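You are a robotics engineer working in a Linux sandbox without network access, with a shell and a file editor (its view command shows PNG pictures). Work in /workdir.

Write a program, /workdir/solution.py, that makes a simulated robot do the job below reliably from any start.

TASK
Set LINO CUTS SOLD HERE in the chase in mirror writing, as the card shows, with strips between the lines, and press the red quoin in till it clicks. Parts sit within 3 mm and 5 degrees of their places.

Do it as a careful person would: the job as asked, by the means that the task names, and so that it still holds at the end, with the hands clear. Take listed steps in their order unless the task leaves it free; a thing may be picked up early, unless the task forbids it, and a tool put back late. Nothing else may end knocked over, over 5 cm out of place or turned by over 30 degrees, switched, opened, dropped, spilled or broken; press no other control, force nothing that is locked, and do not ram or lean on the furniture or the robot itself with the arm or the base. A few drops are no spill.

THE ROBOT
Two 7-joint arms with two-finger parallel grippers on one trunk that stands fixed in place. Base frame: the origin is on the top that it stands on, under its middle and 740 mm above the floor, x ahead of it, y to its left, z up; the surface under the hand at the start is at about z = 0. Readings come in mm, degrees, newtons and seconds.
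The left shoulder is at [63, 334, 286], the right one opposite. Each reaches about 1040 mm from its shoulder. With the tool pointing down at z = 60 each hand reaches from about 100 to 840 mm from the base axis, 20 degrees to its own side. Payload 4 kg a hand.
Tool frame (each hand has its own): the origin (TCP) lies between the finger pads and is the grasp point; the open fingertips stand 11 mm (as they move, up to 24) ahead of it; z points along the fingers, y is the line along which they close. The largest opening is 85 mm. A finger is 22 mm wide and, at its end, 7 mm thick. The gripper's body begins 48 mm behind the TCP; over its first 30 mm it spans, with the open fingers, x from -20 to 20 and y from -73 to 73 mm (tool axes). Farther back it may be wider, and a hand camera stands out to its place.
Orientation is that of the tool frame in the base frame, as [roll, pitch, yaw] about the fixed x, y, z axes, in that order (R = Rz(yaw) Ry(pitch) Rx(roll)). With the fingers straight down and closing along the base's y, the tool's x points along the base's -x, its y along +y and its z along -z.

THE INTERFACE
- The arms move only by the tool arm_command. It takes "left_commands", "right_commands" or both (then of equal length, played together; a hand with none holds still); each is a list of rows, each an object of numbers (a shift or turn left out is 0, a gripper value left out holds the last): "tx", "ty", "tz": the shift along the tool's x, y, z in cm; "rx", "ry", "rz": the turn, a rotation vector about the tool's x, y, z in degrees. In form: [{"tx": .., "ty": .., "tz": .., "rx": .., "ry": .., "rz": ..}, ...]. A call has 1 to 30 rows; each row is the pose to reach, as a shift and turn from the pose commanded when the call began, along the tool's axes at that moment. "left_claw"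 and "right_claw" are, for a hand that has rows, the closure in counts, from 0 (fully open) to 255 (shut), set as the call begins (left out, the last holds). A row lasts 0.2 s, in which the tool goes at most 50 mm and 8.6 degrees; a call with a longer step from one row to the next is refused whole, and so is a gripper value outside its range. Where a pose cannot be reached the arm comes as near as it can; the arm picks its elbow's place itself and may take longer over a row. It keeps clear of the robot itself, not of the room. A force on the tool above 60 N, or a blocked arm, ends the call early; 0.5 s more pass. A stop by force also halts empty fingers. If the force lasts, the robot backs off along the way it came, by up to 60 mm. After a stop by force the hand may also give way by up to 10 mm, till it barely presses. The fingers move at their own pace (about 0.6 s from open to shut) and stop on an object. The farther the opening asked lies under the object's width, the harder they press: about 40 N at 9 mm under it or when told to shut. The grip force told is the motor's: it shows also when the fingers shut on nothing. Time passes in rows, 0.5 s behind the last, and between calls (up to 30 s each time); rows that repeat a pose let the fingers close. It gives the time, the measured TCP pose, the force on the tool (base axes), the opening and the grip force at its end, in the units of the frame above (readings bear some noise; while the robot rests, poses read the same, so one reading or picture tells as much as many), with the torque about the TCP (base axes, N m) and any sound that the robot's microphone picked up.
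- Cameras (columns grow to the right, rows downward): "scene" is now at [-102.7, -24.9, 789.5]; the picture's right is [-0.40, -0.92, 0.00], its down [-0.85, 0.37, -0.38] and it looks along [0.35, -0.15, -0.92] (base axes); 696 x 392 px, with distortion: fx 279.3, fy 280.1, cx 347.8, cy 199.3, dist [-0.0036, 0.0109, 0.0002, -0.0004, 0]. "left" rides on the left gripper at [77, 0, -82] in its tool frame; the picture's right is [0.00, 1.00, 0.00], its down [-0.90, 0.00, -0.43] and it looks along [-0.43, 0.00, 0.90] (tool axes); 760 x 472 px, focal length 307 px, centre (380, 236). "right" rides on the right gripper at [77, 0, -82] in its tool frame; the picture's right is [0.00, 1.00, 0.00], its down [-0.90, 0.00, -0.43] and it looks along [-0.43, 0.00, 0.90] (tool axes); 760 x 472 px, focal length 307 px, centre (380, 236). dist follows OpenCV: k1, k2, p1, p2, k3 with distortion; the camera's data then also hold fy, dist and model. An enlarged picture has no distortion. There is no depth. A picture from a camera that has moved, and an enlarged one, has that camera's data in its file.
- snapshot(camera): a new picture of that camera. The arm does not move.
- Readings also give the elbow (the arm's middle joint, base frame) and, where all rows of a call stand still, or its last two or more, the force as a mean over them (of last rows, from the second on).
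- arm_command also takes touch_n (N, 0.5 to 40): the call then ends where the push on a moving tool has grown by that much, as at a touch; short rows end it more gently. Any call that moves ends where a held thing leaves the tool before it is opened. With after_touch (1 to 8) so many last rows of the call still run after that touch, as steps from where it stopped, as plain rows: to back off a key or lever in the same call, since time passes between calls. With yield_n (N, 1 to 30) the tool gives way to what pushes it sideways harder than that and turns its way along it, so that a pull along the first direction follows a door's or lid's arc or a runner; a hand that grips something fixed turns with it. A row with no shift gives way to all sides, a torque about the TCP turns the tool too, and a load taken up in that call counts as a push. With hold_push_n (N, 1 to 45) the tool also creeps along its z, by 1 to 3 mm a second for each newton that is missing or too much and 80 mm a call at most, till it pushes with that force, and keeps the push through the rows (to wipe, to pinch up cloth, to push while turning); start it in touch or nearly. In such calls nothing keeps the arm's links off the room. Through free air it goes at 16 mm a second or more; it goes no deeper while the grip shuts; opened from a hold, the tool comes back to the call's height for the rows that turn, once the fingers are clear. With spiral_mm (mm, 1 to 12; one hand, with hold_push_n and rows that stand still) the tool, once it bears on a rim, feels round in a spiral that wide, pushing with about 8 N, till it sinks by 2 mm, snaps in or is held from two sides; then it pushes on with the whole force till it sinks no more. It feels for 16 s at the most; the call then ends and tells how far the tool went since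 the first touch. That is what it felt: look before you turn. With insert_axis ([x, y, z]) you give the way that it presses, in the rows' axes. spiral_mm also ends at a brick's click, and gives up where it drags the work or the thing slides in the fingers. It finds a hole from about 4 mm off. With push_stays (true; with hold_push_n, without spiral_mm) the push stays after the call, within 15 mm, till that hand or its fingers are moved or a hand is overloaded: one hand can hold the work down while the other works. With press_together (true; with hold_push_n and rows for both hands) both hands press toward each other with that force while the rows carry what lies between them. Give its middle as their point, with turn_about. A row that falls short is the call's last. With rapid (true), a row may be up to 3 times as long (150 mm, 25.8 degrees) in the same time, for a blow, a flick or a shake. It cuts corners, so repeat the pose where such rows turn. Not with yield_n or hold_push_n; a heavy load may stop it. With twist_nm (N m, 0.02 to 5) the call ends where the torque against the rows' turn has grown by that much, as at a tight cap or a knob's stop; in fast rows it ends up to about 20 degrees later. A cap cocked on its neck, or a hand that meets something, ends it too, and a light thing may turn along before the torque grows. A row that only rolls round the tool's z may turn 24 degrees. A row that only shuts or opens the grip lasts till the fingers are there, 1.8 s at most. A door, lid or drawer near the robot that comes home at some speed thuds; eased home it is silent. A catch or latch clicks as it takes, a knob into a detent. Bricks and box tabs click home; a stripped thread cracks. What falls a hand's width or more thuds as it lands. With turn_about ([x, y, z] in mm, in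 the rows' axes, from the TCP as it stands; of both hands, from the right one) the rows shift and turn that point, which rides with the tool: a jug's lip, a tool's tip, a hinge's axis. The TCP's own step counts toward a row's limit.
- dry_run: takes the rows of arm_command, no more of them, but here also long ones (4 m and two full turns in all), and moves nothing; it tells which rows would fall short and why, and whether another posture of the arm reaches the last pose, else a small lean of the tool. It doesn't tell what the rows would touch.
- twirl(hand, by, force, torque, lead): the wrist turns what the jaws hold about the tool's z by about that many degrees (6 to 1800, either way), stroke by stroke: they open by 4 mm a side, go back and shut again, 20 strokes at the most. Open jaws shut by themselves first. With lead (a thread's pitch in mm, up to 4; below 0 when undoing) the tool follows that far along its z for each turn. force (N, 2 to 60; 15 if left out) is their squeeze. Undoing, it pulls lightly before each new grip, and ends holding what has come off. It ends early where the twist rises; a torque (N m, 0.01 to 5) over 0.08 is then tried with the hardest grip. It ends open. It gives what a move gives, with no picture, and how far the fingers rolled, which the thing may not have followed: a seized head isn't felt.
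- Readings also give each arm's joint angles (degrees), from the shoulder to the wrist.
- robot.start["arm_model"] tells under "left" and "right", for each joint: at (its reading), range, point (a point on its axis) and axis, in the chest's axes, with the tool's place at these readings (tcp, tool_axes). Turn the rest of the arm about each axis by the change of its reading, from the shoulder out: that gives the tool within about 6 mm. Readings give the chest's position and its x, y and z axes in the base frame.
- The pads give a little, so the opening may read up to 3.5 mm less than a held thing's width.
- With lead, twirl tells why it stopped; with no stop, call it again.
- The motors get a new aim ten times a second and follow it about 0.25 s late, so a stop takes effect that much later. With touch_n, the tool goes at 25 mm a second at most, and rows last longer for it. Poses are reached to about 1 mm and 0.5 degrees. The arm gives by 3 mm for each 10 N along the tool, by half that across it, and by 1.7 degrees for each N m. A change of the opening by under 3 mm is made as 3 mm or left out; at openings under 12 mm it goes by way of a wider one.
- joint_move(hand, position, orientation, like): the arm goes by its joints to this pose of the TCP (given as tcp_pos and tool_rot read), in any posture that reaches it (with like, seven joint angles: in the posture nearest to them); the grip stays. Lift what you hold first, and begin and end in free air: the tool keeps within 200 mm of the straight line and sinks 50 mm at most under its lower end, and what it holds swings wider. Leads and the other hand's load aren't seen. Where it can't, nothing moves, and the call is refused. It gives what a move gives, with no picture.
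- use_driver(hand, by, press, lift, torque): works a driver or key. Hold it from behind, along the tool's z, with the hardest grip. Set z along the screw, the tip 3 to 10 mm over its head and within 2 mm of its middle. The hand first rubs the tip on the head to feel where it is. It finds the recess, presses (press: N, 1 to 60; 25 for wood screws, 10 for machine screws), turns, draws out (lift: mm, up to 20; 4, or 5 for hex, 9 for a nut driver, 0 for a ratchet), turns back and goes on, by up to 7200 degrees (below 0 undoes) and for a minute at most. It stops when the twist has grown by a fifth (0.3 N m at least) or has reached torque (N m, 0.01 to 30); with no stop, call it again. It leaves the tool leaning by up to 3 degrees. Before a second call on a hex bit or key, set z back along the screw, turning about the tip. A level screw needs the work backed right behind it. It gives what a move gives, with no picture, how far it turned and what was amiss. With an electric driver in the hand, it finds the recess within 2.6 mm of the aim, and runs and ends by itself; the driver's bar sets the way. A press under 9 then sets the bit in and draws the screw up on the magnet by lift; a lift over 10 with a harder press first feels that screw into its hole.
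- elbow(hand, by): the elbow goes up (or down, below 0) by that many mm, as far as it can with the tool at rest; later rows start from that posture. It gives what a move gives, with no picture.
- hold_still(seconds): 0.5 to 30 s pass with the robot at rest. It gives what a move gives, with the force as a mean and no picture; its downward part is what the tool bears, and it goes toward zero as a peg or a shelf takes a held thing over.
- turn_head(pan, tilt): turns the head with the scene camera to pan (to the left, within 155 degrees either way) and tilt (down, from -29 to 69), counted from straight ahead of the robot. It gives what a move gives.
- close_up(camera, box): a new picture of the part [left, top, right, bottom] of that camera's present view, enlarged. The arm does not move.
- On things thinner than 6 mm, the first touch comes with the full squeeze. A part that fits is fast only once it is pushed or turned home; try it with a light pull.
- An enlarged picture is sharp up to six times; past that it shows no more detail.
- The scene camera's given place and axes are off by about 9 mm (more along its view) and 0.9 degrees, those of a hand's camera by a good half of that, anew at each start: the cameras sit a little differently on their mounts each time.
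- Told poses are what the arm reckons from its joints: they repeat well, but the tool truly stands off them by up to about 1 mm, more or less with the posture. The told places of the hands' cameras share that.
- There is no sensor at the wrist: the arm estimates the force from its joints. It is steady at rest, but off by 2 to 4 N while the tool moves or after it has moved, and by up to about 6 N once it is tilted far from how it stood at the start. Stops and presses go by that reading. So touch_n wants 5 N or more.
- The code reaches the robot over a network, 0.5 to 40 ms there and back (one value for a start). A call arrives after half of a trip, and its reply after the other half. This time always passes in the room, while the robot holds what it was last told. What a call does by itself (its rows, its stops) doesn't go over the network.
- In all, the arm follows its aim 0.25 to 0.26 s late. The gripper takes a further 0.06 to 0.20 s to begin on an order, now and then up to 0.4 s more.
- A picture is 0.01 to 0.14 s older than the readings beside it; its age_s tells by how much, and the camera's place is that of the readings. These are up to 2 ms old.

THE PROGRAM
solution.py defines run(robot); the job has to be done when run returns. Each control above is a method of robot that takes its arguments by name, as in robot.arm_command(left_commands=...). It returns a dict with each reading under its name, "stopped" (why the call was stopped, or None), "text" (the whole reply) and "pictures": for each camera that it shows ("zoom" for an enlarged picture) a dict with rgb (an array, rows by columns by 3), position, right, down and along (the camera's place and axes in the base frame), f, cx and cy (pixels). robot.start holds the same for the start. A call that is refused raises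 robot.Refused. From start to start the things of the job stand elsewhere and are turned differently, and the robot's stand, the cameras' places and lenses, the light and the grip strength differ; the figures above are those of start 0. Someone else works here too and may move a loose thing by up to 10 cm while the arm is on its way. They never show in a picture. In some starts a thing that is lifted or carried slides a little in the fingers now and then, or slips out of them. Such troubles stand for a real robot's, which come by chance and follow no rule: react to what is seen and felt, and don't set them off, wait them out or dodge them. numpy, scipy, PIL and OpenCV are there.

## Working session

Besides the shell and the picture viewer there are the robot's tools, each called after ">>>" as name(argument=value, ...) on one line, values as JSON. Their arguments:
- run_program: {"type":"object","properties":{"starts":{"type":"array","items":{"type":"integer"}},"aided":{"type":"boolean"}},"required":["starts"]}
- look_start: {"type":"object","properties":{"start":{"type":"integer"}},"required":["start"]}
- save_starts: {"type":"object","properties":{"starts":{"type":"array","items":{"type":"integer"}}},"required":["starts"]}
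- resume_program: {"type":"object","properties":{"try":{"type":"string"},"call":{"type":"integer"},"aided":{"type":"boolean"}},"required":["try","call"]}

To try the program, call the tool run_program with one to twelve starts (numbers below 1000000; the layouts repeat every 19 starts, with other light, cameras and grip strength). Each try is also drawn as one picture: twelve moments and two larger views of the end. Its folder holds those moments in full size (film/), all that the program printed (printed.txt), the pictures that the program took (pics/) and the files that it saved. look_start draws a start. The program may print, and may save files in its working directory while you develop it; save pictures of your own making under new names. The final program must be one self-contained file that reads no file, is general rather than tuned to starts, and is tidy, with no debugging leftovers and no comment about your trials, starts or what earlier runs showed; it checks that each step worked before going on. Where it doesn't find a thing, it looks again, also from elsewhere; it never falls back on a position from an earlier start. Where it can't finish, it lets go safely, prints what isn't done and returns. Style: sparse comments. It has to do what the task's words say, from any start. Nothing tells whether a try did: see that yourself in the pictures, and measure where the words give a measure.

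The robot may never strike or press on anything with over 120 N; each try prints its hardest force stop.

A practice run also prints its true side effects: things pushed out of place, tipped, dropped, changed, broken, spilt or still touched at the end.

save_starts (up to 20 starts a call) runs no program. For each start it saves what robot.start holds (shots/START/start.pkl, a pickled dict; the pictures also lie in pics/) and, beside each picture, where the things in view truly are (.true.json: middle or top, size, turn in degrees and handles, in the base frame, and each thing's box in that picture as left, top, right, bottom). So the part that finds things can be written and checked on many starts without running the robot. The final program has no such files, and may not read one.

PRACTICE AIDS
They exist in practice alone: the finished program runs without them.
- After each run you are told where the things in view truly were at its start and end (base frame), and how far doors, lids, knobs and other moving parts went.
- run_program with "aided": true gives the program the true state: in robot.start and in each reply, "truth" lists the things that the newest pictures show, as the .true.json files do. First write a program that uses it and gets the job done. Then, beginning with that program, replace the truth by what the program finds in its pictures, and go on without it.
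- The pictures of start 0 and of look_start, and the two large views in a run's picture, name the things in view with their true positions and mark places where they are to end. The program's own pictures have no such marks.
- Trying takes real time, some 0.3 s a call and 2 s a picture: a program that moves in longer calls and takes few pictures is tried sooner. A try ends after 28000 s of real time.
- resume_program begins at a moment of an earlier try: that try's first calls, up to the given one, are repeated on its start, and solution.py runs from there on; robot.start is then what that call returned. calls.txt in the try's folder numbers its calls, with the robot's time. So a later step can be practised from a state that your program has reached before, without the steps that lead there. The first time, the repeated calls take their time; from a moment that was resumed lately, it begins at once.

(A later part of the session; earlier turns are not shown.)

>>> run_program(starts=[364,365,366,367,368,369,370,371,372,373,374,375])

```text
start 364: the program ran to its end; ended at 1639 s after 866 calls; force stops 0; side effects: none; picture: runs/049_start364/film.png
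truly, at the start (base frame, mm): type chase middle [329.0, -248.0, 9.0], turned -90.0 degrees; letter n block middle [147.0, -66.0, 12.0], turned 152.0 degrees; letter o block middle [435.0, -381.0, 12.0], turned -89.0 degrees; spacing strip middle [421.0, -92.0, 6.0], turned 97.0 degrees; letter c block middle [331.0, -117.0, 12.0], turned 22.0 degrees; letter u block middle [176.0, 75.0, 12.0], turned -164.0 degrees; letter t block middle [88.0, -618.0, 12.0], turned 79.0 degrees; letter s block middle [186.0, 6.0, 12.0], turned -165.0 degrees; spacing strip middle [376.0, 38.0, 6.0], turned -120.0 degrees; letter s block middle [113.0, -178.0, 12.0], turned -134.0 degrees; letter o block middle [244.0, -430.0, 12.0], turned -86.0 degrees; letter d block middle [347.0, -506.0, 12.0], turned -78.0 degrees; spacing strip middle [288.0, -353.0, 6.0], turned -163.0 degrees; letter h block middle [149.0, -283.0, 12.0], turned -88.0 degrees; letter r block middle [252.0, -82.0, 12.0], turned -61.0 degrees; letter e block middle [459.0, 99.0, 12.0], turned -126.0 degrees
truly, at the end (base frame, mm): type chase middle [329.0, -248.0, 9.0], turned -90.0 degrees; letter l block middle [301.0, -236.0, 18.0], turned -90.0 degrees; letter i block middle [394.0, -266.0, 18.0], turned 90.0 degrees; letter n block middle [393.0, -242.0, 18.0], turned -90.0 degrees; letter o block middle [393.0, -212.0, 18.0], turned 90.0 degrees; spacing strip middle [370.0, -248.0, 12.0], turned 90.0 degrees; letter c block middle [348.0, -286.0, 18.0], turned -90.0 degrees; letter u block middle [348.0, -259.0, 18.0], turned -90.0 degrees; letter t block middle [347.0, -233.0, 18.0], turned -90.0 degrees; letter s block middle [347.0, -209.0, 18.0], turned -90.0 degrees; spacing strip middle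 [324.0, -248.0, 12.0], turned 90.0 degrees; letter s block middle [302.0, -287.0, 18.0], turned 90.0 degrees; letter o block middle [302.0, -262.0, 18.0], turned -90.0 degrees; letter l block middle [394.0, -286.0, 18.0], turned -90.0 degrees; letter d block middle [301.0, -211.0, 18.0], turned -90.0 degrees; spacing strip middle [278.0, -248.0, 12.0], turned 90.0 degrees
Trying again: the T slipped out of the fingers.
Trying again: the S slipped out of the fingers.
Trying again: the quoin slipped out of the fingers.
Done: the lines are set and the quoin has clicked in.
calls 866, 1614 s

start 365: the program ran to its end; ended at 1161 s after 606 calls; force stops 0; side effects: none; picture: runs/049_start365/film.png
truly, at the start (base frame, mm): type chase middle [281.0, -199.0, 9.0], turned -84.0 degrees; letter l block middle [275.0, -497.0, 12.0], turned -170.0 degrees; letter i block middle [236.0, -311.0, 12.0], turned -159.0 degrees; letter n block middle [195.0, -55.0, 12.0], turned 144.0 degrees; letter o block middle [412.0, -449.0, 12.0], turned -82.0 degrees; spacing strip middle [376.0, -40.0, 6.0], turned -101.0 degrees; letter c block middle [97.0, -7.0, 12.0], turned 1.0 degrees; letter u block middle [285.0, -82.0, 12.0], turned -117.0 degrees; letter t block middle [425.0, -314.0, 12.0], turned 56.0 degrees; letter s block middle [272.0, 120.0, 12.0], turned 13.0 degrees; spacing strip middle [351.0, 142.0, 6.0], turned -76.0 degrees; letter s block middle [150.0, 171.0, 12.0], turned 81.0 degrees; letter o block middle [380.0, -525.0, 12.0], turned 176.0 degrees; letter l block middle [265.0, -574.0, 12.0], turned 140.0 degrees; letter d block middle [288.0, -341.0, 12.0], turned -129.0 degrees; spacing strip middle [344.0, -344.0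, 6.0], turned -81.0 degrees
truly, at the end (base frame, mm): type chase middle [281.0, -199.0, 9.0], turned -84.0 degrees; letter l block middle [252.0, -190.0, 18.0], turned -84.0 degrees; letter i block middle [347.0, -211.0, 18.0], turned -84.0 degrees; letter n block middle [344.0, -187.0, 18.0], turned -84.0 degrees; letter o block middle [255.0, -216.0, 18.0], turned 96.0 degrees; spacing strip middle [322.0, -195.0, 12.0], turned 96.0 degrees; letter c block middle [303.0, -235.0, 18.0], turned -84.0 degrees; letter u block middle [300.0, -209.0, 18.0], turned -84.0 degrees; letter t block middle [298.0, -182.0, 18.0], turned -84.0 degrees; letter s block middle [295.0, -158.0, 18.0], turned -84.0 degrees; spacing strip middle [276.0, -200.0, 12.0], turned 96.0 degrees; letter s block middle [257.0, -241.0, 18.0], turned 96.0 degrees; letter o block middle [342.0, -157.0, 18.0], turned 96.0 degrees; letter l block middle [349.0, -231.0, 18.0], turned -84.0 degrees; letter d block middle [250.0, -165.0, 18.0], turned -84.0 degrees; spacing strip middle [231.0, -204.0, 12.0], turned 96.0 degrees
Done: the lines are set and the quoin has clicked in.
calls 606, 1167 s

start 366: the program ran to its end; ended at 1425 s after 774 calls; force stops 0; side effects: none; picture: runs/049_start366/film.png
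truly, at the start (base frame, mm): type chase middle [326.0, -312.0, 9.0], turned -94.0 degrees; letter l block middle [245.0, -458.0, 12.0], turned 52.0 degrees; letter n block middle [257.0, -3.0, 12.0], turned 76.0 degrees; letter o block middle [449.0, -457.0, 12.0], turned -44.0 degrees; spacing strip middle [412.0, -139.0, 6.0], turned 52.0 degrees; letter c block middle [115.0, -32.0, 12.0], turned -60.0 degrees; letter u block middle [251.0, -176.0, 12.0], turned 84.0 degrees; letter t block middle [227.0, -700.0, 12.0], turned -144.0 degrees; letter s block middle [241.0, 70.0, 12.0], turned -89.0 degrees; spacing strip middle [399.0, 43.0, 6.0], turned 132.0 degrees; letter s block middle [347.0, -40.0, 12.0], turned 68.0 degrees; letter o block middle [439.0, -513.0, 12.0], turned 58.0 degrees; letter l block middle [466.0, -587.0, 12.0], turned 79.0 degrees; spacing strip middle [379.0, -451.0, 6.0], turned -85.0 degrees; letter h block middle [315.0, -427.0, 12.0], turned 3.0 degrees; letter e block middle [356.0, -680.0, 12.0], turned 130.0 degrees
truly, at the end (base frame, mm): type chase middle [326.0, -313.0, 9.0], turned -94.0 degrees; letter l block middle [388.0, -355.0, 18.0], turned -94.0 degrees; letter i block middle [389.0, -335.0, 18.0], turned -94.0 degrees; letter n block middle [391.0, -311.0, 18.0], turned -94.0 degrees; letter o block middle [298.0, -325.0, 18.0], turned 86.0 degrees; spacing strip middle [322.0, -313.0, 12.0], turned -94.0 degrees; letter c block middle [342.0, -352.0, 18.0], turned -94.0 degrees; letter u block middle [344.0, -325.0, 18.0], turned -94.0 degrees; letter t block middle [346.0, -298.0, 18.0], turned -94.0 degrees; letter s block middle [296.0, -350.0, 18.0], turned 86.0 degrees; spacing strip middle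 [368.0, -315.0, 12.0], turned -94.0 degrees; letter s block middle [347.0, -274.0, 18.0], turned -94.0 degrees; letter o block middle [393.0, -281.0, 18.0], turned -94.0 degrees; letter l block middle [300.0, -299.0, 18.0], turned -94.0 degrees; letter d block middle [301.0, -274.0, 18.0], turned -94.0 degrees; spacing strip middle [276.0, -310.0, 12.0], turned 86.0 degrees
Trying again: the L slipped out of the fingers.
Trying again: the strip slipped out of the fingers.
Done: the lines are set and the quoin has clicked in.
calls 774, 1454 s

start 367: the program ran to its end; ended at 1118 s after 605 calls; force stops 0; side effects: none; picture: runs/049_start367/film.png
truly, at the start (base frame, mm): type chase middle [326.0, 126.0, 9.0], turned -80.0 degrees; letter l block middle [199.0, -295.0, 12.0], turned 135.0 degrees; letter i block middle [146.0, -92.0, 12.0], turned -107.0 degrees; letter n block middle [381.0, 481.0, 12.0], turned 161.0 degrees; letter o block middle [297.0, -207.0, 12.0], turned 112.0 degrees; spacing strip middle [392.0, 270.0, 6.0], turned -150.0 degrees; letter c block middle [277.0, 374.0, 12.0], turned -151.0 degrees; letter u block middle [424.0, 365.0, 12.0], turned 12.0 degrees; letter t block middle [134.0, -15.0, 12.0], turned -172.0 degrees; letter s block middle [496.0, 450.0, 12.0], turned 18.0 degrees; spacing strip middle [373.0, 379.0, 6.0], turned -81.0 degrees; letter s block middle [197.0, 299.0, 12.0], turned -95.0 degrees; letter o block middle [372.0, -298.0, 12.0], turned 4.0 degrees; letter l block middle [429.0, -142.0, 12.0], turned -169.0 degrees; letter d block middle [269.0, -136.0, 12.0], turned -37.0 degrees; spacing strip middle [284.0, -44.0, 6.0], turned -17.0 degrees
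truly, at the end (base frame, mm): type chase middle [327.0, 126.0, 9.0], turned -80.0 degrees; letter l block middle [297.0, 132.0, 18.0], turned -80.0 degrees; letter i block middle [393.0, 118.0, 18.0], turned -80.0 degrees; letter n block middle [389.0, 142.0, 18.0], turned -80.0 degrees; letter o block middle [384.0, 171.0, 18.0], turned -80.0 degrees; spacing strip middle [322.0, 125.0, 12.0], turned 100.0 degrees; letter c block middle [351.0, 91.0, 18.0], turned -80.0 degrees; letter u block middle [346.0, 117.0, 18.0], turned -80.0 degrees; letter t block middle [342.0, 144.0, 18.0], turned -80.0 degrees; letter s block middle [338.0, 167.0, 18.0], turned -80.0 degrees; spacing strip middle [277.0, 117.0, 12.0], turned 100.0 degrees; letter s block middle [306.0, 82.0, 18.0], turned -80.0 degrees; letter o block middle [302.0, 107.0, 18.0], turned -80.0 degrees; letter l block middle [396.0, 99.0, 18.0], turned -80.0 degrees; letter d block middle [293.0, 157.0, 18.0], turned -80.0 degrees; spacing strip middle [367.0, 132.0, 12.0], turned 100.0 degrees
Trying again: the D slipped in the fingers.
Trying again: the strip slipped out of the fingers.
Trying again: the E slipped out of the fingers.
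Done: the lines are set and the quoin has clicked in.
calls 605, 1120 s

start 368: the program ran to its end; ended at 1045 s after 579 calls; force stops 0; side effects: none; picture: runs/049_start368/film.png
truly, at the start (base frame, mm): type chase middle [253.0, 98.0, 9.0], turned -78.0 degrees; letter l block middle [238.0, -163.0, 12.0], turned -136.0 degrees; letter i block middle [424.0, -273.0, 12.0], turned 108.0 degrees; letter n block middle [324.0, 426.0, 12.0], turned 88.0 degrees; letter o block middle [180.0, -72.0, 12.0], turned -166.0 degrees; spacing strip middle [433.0, 179.0, 6.0], turned -99.0 degrees; letter c block middle [459.0, 272.0, 12.0], turned -162.0 degrees; letter u block middle [169.0, 296.0, 12.0], turned -116.0 degrees; letter t block middle [380.0, -166.0, 12.0], turned 132.0 degrees; letter s block middle [285.0, 247.0, 12.0], turned -130.0 degrees; spacing strip middle [382.0, 413.0, 6.0], turned -71.0 degrees; letter s block middle [225.0, 342.0, 12.0], turned -12.0 degrees; letter o block middle [53.0, -167.0, 12.0], turned 123.0 degrees; letter l block middle [351.0, 260.0, 12.0], turned -104.0 degrees; letter d block middle [116.0, -101.0, 12.0], turned -128.0 degrees; spacing strip middle [428.0, 0.0, 6.0], turned -92.0 degrees
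truly, at the end (base frame, mm): type chase middle [253.0, 98.0, 9.0], turned -78.0 degrees; letter l block middle [223.0, 104.0, 18.0], turned -78.0 degrees; letter i block middle [320.0, 94.0, 18.0], turned -78.0 degrees; letter n block middle [315.0, 117.0, 18.0], turned -78.0 degrees; letter o block middle [308.0, 147.0, 18.0], turned 102.0 degrees; spacing strip middle [248.0, 97.0, 12.0], turned -78.0 degrees; letter c block middle [279.0, 65.0, 18.0], turned -78.0 degrees; letter u block middle [273.0, 91.0, 18.0], turned -78.0 degrees; letter t block middle [268.0, 117.0, 18.0], turned -78.0 degrees; letter s block middle [263.0, 140.0, 18.0], turned -78.0 degrees; spacing strip middle [203.0, 88.0, 12.0], turned 102.0 degrees; letter s block middle [234.0, 54.0, 18.0], turned -78.0 degrees; letter o block middle [229.0, 79.0, 18.0], turned -78.0 degrees; letter l block middle [324.0, 74.0, 18.0], turned -78.0 degrees; letter d block middle [218.0, 129.0, 18.0], turned -78.0 degrees; spacing strip middle [293.0, 107.0, 12.0], turned 102.0 degrees
Done: the lines are set and the quoin has clicked in.
calls 579, 1093 s

start 369: the program ran to its end; ended at 678 s after 377 calls; force stops 0; side effects: none; picture: runs/049_start369/film.png
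truly, at the start (base frame, mm): type chase middle [300.0, -138.0, 9.0], turned -88.0 degrees; letter i block middle [545.0, -381.0, 12.0], turned 59.0 degrees; letter n block middle [159.0, 141.0, 12.0], turned 72.0 degrees; letter o block middle [499.0, -328.0, 12.0], turned -75.0 degrees; spacing strip middle [414.0, 2.0, 6.0], turned -94.0 degrees; letter c block middle [140.0, 41.0, 12.0], turned 157.0 degrees; letter u block middle [357.0, -13.0, 12.0], turned 77.0 degrees; letter t block middle [189.0, -435.0, 12.0], turned 53.0 degrees; letter s block middle [334.0, 277.0, 12.0], turned -144.0 degrees; spacing strip middle [409.0, 138.0, 6.0], turned -80.0 degrees; letter s block middle [200.0, -254.0, 12.0], turned 92.0 degrees; letter o block middle [75.0, -232.0, 12.0], turned 12.0 degrees; letter l block middle [443.0, -297.0, 12.0], turned 91.0 degrees; letter d block middle [368.0, -371.0, 12.0], turned 24.0 degrees; spacing strip middle [260.0, -358.0, 6.0], turned -76.0 degrees; letter h block middle [313.0, -253.0, 12.0], turned 137.0 degrees
truly, at the end (base frame, mm): type chase middle [300.0, -138.0, 9.0], turned -88.0 degrees; letter l block middle [136.0, -424.0, 12.0], turned -159.0 degrees; letter i block middle [530.0, -369.0, 12.0], turned 48.0 degrees; letter n block middle [159.0, 141.0, 12.0], turned 72.0 degrees; letter o block middle [225.0, -26.0, 12.0], turned 134.0 degrees; spacing strip middle [414.0, 2.0, 6.0], turned -94.0 degrees; letter c block middle [140.0, 41.0, 12.0], turned 157.0 degrees; letter u block middle [357.0, -13.0, 12.0], turned 77.0 degrees; letter t block middle [189.0, -435.0, 12.0], turned 53.0 degrees; letter s block middle [334.0, 277.0, 12.0], turned -144.0 degrees; spacing strip middle [409.0, 138.0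, 6.0], turned -80.0 degrees; letter s block middle [200.0, -254.0, 12.0], turned 92.0 degrees; letter o block middle [75.0, -232.0, 12.0], turned 12.0 degrees; letter l block middle [366.0, -174.0, 18.0], turned -88.0 degrees; letter d block middle [368.0, -371.0, 12.0], turned 24.0 degrees; spacing strip middle [260.0, -358.0, 6.0], turned -76.0 degrees
Not done: too many tries have failed. Not in place: I, N, O, strip, C, U, T, S, strip, S, O, L, D, strip, H, E, R, E, quoin.
calls 377, 743 s

start 370: the program ran to its end; ended at 1042 s after 626 calls; force stops 0; side effects: none; picture: runs/049_start370/film.png
truly, at the start (base frame, mm): type chase middle [496.0, 28.0, 9.0], turned 10.0 degrees; letter l block middle [569.0, -187.0, 12.0], turned 107.0 degrees; letter i block middle [715.0, 83.0, 12.0], turned -42.0 degrees; letter n block middle [326.0, -133.0, 12.0], turned -122.0 degrees; letter o block middle [917.0, 71.0, 12.0], turned -129.0 degrees; spacing strip middle [340.0, 65.0, 6.0], turned -7.0 degrees; letter c block middle [279.0, 228.0, 12.0], turned -105.0 degrees; letter u block middle [290.0, 133.0, 12.0], turned 136.0 degrees; letter t block middle [808.0, -107.0, 12.0], turned -39.0 degrees; letter s block middle [123.0, 48.0, 12.0], turned -132.0 degrees; spacing strip middle [162.0, 93.0, 6.0], turned 1.0 degrees; letter s block middle [298.0, -39.0, 12.0], turned 113.0 degrees; letter o block middle [660.0, 60.0, 12.0], turned -180.0 degrees; letter l block middle [640.0, -161.0, 12.0], turned 149.0 degrees; letter d block middle [728.0, -88.0, 12.0], turned 61.0 degrees; spacing strip middle [681.0, -11.0, 6.0], turned 34.0 degrees
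truly, at the end (base frame, mm): type chase middle [496.0, 29.0, 9.0], turned 10.0 degrees; letter l block middle [523.0, 99.0, 18.0], turned 10.0 degrees; letter i block middle [503.0, 95.0, 18.0], turned -170.0 degrees; letter n block middle [479.0, 91.0, 18.0], turned -170.0 degrees; letter o block middle [515.0, 4.0, 18.0], turned -170.0 degrees; spacing strip middle [489.0, 69.0, 12.0], turned -170.0 degrees; letter c block middle [530.0, 53.0, 18.0], turned 10.0 degrees; letter u block middle [504.0, 49.0, 18.0], turned 10.0 degrees; letter t block middle [478.0, 44.0, 18.0], turned 10.0 degrees; letter s block middle [540.0, 8.0, 18.0], turned -170.0 degrees; spacing strip middle [497.0, 24.0, 12.0], turned 10.0 degrees; letter s block middle [455.0, 40.0, 18.0], turned -170.0 degrees; letter o block middle [450.0, 86.0, 18.0], turned -170.0 degrees; letter l block middle [489.0, -1.0, 18.0], turned 10.0 degrees; letter d block middle [465.0, -5.0, 18.0], turned 10.0 degrees; spacing strip middle [505.0, -21.0, 12.0], turned 10.0 degrees
Trying again: the fingers did not close squarely on the S.
Done: the lines are set and the quoin has clicked in.
calls 626, 1087 s

start 371: the program ran to its end; ended at 1264 s after 652 calls; force stops 0; side effects: none; picture: runs/049_start371/film.png
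truly, at the start (base frame, mm): type chase middle [325.0, 84.0, 9.0], turned -95.0 degrees; letter l block middle [395.0, -47.0, 12.0], turned 71.0 degrees; letter i block middle [417.0, -222.0, 12.0], turned 170.0 degrees; letter n block middle [594.0, 377.0, 12.0], turned -164.0 degrees; letter o block middle [88.0, -153.0, 12.0], turned -172.0 degrees; spacing strip middle [325.0, 223.0, 6.0], turned -44.0 degrees; letter c block middle [293.0, 440.0, 12.0], turned -94.0 degrees; letter u block middle [289.0, 345.0, 12.0], turned 116.0 degrees; letter t block middle [145.0, -213.0, 12.0], turned 97.0 degrees; letter s block middle [202.0, 366.0, 12.0], turned -1.0 degrees; spacing strip middle [421.0, 362.0, 6.0], turned -107.0 degrees; letter s block middle [374.0, 547.0, 12.0], turned 75.0 degrees; letter o block middle [296.0, -52.0, 12.0], turned 35.0 degrees; letter l block middle [101.0, 140.0, 12.0], turned 120.0 degrees; letter d block middle [365.0, -296.0, 12.0], turned 21.0 degrees; spacing strip middle [342.0, -107.0, 6.0], turned -178.0 degrees
truly, at the end (base frame, mm): type chase middle [325.0, 84.0, 9.0], turned -95.0 degrees; letter l block middle [386.0, 41.0, 18.0], turned -95.0 degrees; letter i block middle [388.0, 61.0, 18.0], turned -95.0 degrees; letter n block middle [390.0, 85.0, 18.0], turned 85.0 degrees; letter o block middle [296.0, 72.0, 18.0], turned -95.0 degrees; spacing strip middle [320.0, 84.0, 12.0], turned 85.0 degrees; letter c block middle [340.0, 45.0, 18.0], turned -95.0 degrees; letter u block middle [342.0, 71.0, 18.0], turned -95.0 degrees; letter t block middle [344.0, 98.0, 18.0], turned -95.0 degrees; letter s block middle [294.0, 47.0, 18.0], turned -95.0 degrees; spacing strip middle [274.0, 88.0, 12.0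], turned 85.0 degrees; letter s block middle [347.0, 122.0, 18.0], turned 85.0 degrees; letter o block middle [392.0, 115.0, 18.0], turned -95.0 degrees; letter l block middle [298.0, 98.0, 18.0], turned -95.0 degrees; letter d block middle [300.0, 123.0, 18.0], turned -95.0 degrees; spacing strip middle [366.0, 81.0, 12.0], turned 85.0 degrees
Trying again: the O slipped out of the fingers.
Done: the lines are set and the quoin has clicked in.
calls 652, 1287 s

start 372: the program ran to its end; ended at 1012 s after 548 calls; force stops 0; side effects: none; picture: runs/049_start372/film.png
truly, at the start (base frame, mm): type chase middle [316.0, -100.0, 9.0], turned -90.0 degrees; letter l block middle [155.0, 5.0, 12.0], turned -91.0 degrees; letter i block middle [305.0, -450.0, 12.0], turned 156.0 degrees; letter n block middle [445.0, 11.0, 12.0], turned 97.0 degrees; letter o block middle [353.0, -299.0, 12.0], turned 44.0 degrees; spacing strip middle [359.0, 52.0, 6.0], turned -55.0 degrees; letter c block middle [262.0, 93.0, 12.0], turned -98.0 degrees; letter u block middle [383.0, 146.0, 12.0], turned 178.0 degrees; letter t block middle [162.0, -271.0, 12.0], turned -123.0 degrees; letter s block middle [463.0, 165.0, 12.0], turned -89.0 degrees; spacing strip middle [276.0, 210.0, 6.0], turned -178.0 degrees; letter s block middle [139.0, 259.0, 12.0], turned -93.0 degrees; letter o block middle [212.0, -472.0, 12.0], turned -69.0 degrees; letter l block middle [434.0, -201.0, 12.0], turned -39.0 degrees; letter d block middle [201.0, -219.0, 12.0], turned -84.0 degrees; spacing strip middle [289.0, -250.0, 6.0], turned -92.0 degrees
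truly, at the end (base frame, mm): type chase middle [316.0, -100.0, 9.0], turned -90.0 degrees; letter l block middle [289.0, -89.0, 18.0], turned -90.0 degrees; letter i block middle [381.0, -119.0, 18.0], turned -90.0 degrees; letter n block middle [381.0, -95.0, 18.0], turned -90.0 degrees; letter o block middle [381.0, -65.0, 18.0], turned -90.0 degrees; spacing strip middle [358.0, -100.0, 12.0], turned 90.0 degrees; letter c block middle [335.0, -138.0, 18.0], turned -90.0 degrees; letter u block middle [335.0, -112.0, 18.0], turned -90.0 degrees; letter t block middle [335.0, -85.0, 18.0], turned -90.0 degrees; letter s block middle [335.0, -62.0, 18.0], turned 90.0 degrees; spacing strip middle [266.0, -101.0, 12.0], turned 90.0 degrees; letter s block middle [289.0, -140.0, 18.0], turned -90.0 degrees; letter o block middle [289.0, -115.0, 18.0], turned 90.0 degrees; letter l block middle [381.0, -139.0, 18.0], turned -90.0 degrees; letter d block middle [289.0, -63.0, 18.0], turned -90.0 degrees; spacing strip middle [312.0, -101.0, 12.0], turned -90.0 degrees
Done: the lines are set and the quoin has clicked in.
calls 548, 1118 s

start 373: the program ran to its end; ended at 1058 s after 637 calls; force stops 0; side effects: none; picture: runs/049_start373/film.png
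truly, at the start (base frame, mm): type chase middle [501.0, 19.0, 9.0], turned 0.0 degrees; letter l block middle [891.0, 101.0, 12.0], turned 2.0 degrees; letter i block middle [668.0, 120.0, 12.0], turned 86.0 degrees; letter n block middle [432.0, -225.0, 12.0], turned 87.0 degrees; letter o block middle [871.0, -107.0, 12.0], turned -73.0 degrees; spacing strip middle [349.0, 42.0, 6.0], turned -173.0 degrees; letter c block middle [182.0, -88.0, 12.0], turned -91.0 degrees; letter u block middle [245.0, 56.0, 12.0], turned 94.0 degrees; letter t block middle [730.0, -84.0, 12.0], turned 14.0 degrees; letter s block middle [455.0, -146.0, 12.0], turned -13.0 degrees; spacing strip middle [215.0, -25.0, 6.0], turned -33.0 degrees; letter s block middle [190.0, 56.0, 12.0], turned 135.0 degrees; letter o block middle [614.0, -127.0, 12.0], turned -174.0 degrees; letter l block middle [292.0, -16.0, 12.0], turned 164.0 degrees; letter d block middle [600.0, -43.0, 12.0], turned -100.0 degrees; spacing strip middle [664.0, 50.0, 6.0], turned 12.0 degrees
truly, at the end (base frame, mm): type chase middle [501.0, 19.0, 9.0], turned 0.0 degrees; letter l block middle [489.0, -9.0, 18.0], turned 0.0 degrees; letter i block middle [519.0, 83.0, 18.0], turned 0.0 degrees; letter n block middle [495.0, 83.0, 18.0], turned 0.0 degrees; letter o block middle [515.0, -9.0, 18.0], turned -180.0 degrees; spacing strip middle [501.0, 60.0, 12.0], turned 0.0 degrees; letter c block middle [539.0, 37.0, 18.0], turned 0.0 degrees; letter u block middle [512.0, 37.0, 18.0], turned 0.0 degrees; letter t block middle [486.0, 37.0, 18.0], turned 0.0 degrees; letter s block middle [462.0, 37.0, 18.0], turned -180.0 degrees; spacing strip middle [501.0, 14.0, 12.0], turned -180.0 degrees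; letter s block middle [540.0, -9.0, 18.0], turned -180.0 degrees; letter o block middle [465.0, 83.0, 18.0], turned -180.0 degrees; letter l block middle [539.0, 83.0, 18.0], turned 0.0 degrees; letter d block middle [464.0, -9.0, 18.0], turned 0.0 degrees; spacing strip middle [501.0, -32.0, 12.0], turned 0.0 degrees
Trying again: the quoin slipped out of the fingers.
Done: the lines are set and the quoin has clicked in.
calls 637, 1109 s

start 374: the program ran to its end; ended at 892 s after 546 calls; force stops 0; side effects: none; picture: runs/049_start374/film.png
truly, at the start (base frame, mm): type chase middle [444.0, -205.0, 9.0], turned -42.0 degrees; letter l block middle [217.0, -173.0, 12.0], turned -28.0 degrees; letter i block middle [600.0, -241.0, 12.0], turned 96.0 degrees; letter n block middle [205.0, -44.0, 12.0], turned -153.0 degrees; letter o block middle [401.0, -525.0, 12.0], turned -80.0 degrees; spacing strip middle [291.0, -46.0, 6.0], turned -41.0 degrees; letter c block middle [198.0, -355.0, 12.0], turned 169.0 degrees; letter u block middle [293.0, 38.0, 12.0], turned -3.0 degrees; letter t block middle [466.0, -333.0, 12.0], turned -63.0 degrees; letter s block middle [362.0, -107.0, 12.0], turned 15.0 degrees; spacing strip middle [261.0, 109.0, 6.0], turned -169.0 degrees; letter s block middle [276.0, -353.0, 12.0], turned -32.0 degrees; letter o block middle [684.0, -566.0, 12.0], turned -132.0 degrees; letter l block middle [595.0, -592.0, 12.0], turned -78.0 degrees; letter d block middle [513.0, -517.0, 12.0], turned 50.0 degrees; spacing strip middle [583.0, -300.0, 6.0], turned -43.0 degrees
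truly, at the end (base frame, mm): type chase middle [444.0, -205.0, 9.0], turned -42.0 degrees; letter l block middle [417.0, -218.0, 18.0], turned -42.0 degrees; letter i block middle [500.0, -169.0, 18.0], turned -42.0 degrees; letter n block middle [482.0, -153.0, 18.0], turned 138.0 degrees; letter o block middle [460.0, -133.0, 18.0], turned 138.0 degrees; spacing strip middle [441.0, -209.0, 12.0], turned 138.0 degrees; letter c block middle [484.0, -216.0, 18.0], turned -42.0 degrees; letter u block middle [465.0, -199.0, 18.0], turned -42.0 degrees; letter t block middle [445.0, -181.0, 18.0], turned -42.0 degrees; letter s block middle [427.0, -165.0, 18.0], turned 138.0 degrees; spacing strip middle [411.0, -243.0, 12.0], turned 138.0 degrees; letter s block middle [455.0, -252.0, 18.0], turned -42.0 degrees; letter o block middle [436.0, -235.0, 18.0], turned 138.0 degrees; letter l block middle [515.0, -182.0, 18.0], turned -42.0 degrees; letter d block middle [398.0, -201.0, 18.0], turned -42.0 degrees; spacing strip middle [472.0, -174.0, 12.0], turned 138.0 degrees
Done: the lines are set and the quoin has clicked in.
calls 546, 975 s

start 375: the program ran to its end; ended at 1149 s after 604 calls; force stops 0; side effects: none; picture: runs/049_start375/film.png
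truly, at the start (base frame, mm): type chase middle [266.0, 150.0, 9.0], turned -90.0 degrees; letter l block middle [180.0, -117.0, 12.0], turned 114.0 degrees; letter i block middle [235.0, -120.0, 12.0], turned 131.0 degrees; letter n block middle [317.0, 390.0, 12.0], turned 147.0 degrees; letter o block middle [256.0, -242.0, 12.0], turned 110.0 degrees; spacing strip middle [324.0, 280.0, 6.0], turned -124.0 degrees; letter c block middle [200.0, -8.0, 12.0], turned 73.0 degrees; letter u block middle [281.0, 551.0, 12.0], turned 129.0 degrees; letter t block middle [398.0, -146.0, 12.0], turned 96.0 degrees; letter s block middle [419.0, 318.0, 12.0], turned 125.0 degrees; spacing strip middle [322.0, 467.0, 6.0], turned 145.0 degrees; letter s block middle [239.0, 262.0, 12.0], turned 155.0 degrees; letter o block middle [228.0, 40.0, 12.0], turned -82.0 degrees; letter l block middle [114.0, -24.0, 12.0], turned -99.0 degrees; letter d block middle [154.0, -181.0, 12.0], turned 83.0 degrees; spacing strip middle [278.0, -36.0, 6.0], turned -98.0 degrees
truly, at the end (base frame, mm): type chase middle [266.0, 150.0, 9.0], turned -90.0 degrees; letter l block middle [331.0, 112.0, 18.0], turned -90.0 degrees; letter i block middle [331.0, 132.0, 18.0], turned -90.0 degrees; letter n block middle [331.0, 156.0, 18.0], turned -90.0 degrees; letter o block middle [239.0, 135.0, 18.0], turned -90.0 degrees; spacing strip middle [308.0, 150.0, 12.0], turned -90.0 degrees; letter c block middle [285.0, 112.0, 18.0], turned -90.0 degrees; letter u block middle [285.0, 138.0, 18.0], turned -90.0 degrees; letter t block middle [285.0, 165.0, 18.0], turned -90.0 degrees; letter s block middle [239.0, 110.0, 18.0], turned -90.0 degrees; spacing strip middle [216.0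, 150.0, 12.0], turned -90.0 degrees; letter s block middle [285.0, 189.0, 18.0], turned -90.0 degrees; letter o block middle [331.0, 186.0, 18.0], turned 90.0 degrees; letter l block middle [239.0, 162.0, 18.0], turned -90.0 degrees; letter d block middle [239.0, 187.0, 18.0], turned -90.0 degrees; spacing strip middle [262.0, 150.0, 12.0], turned 90.0 degrees
Trying again: the O slipped out of the fingers.
Trying again: the strip slipped out of the fingers.
Done: the lines are set and the quoin has clicked in.
calls 604, 1160 s
```

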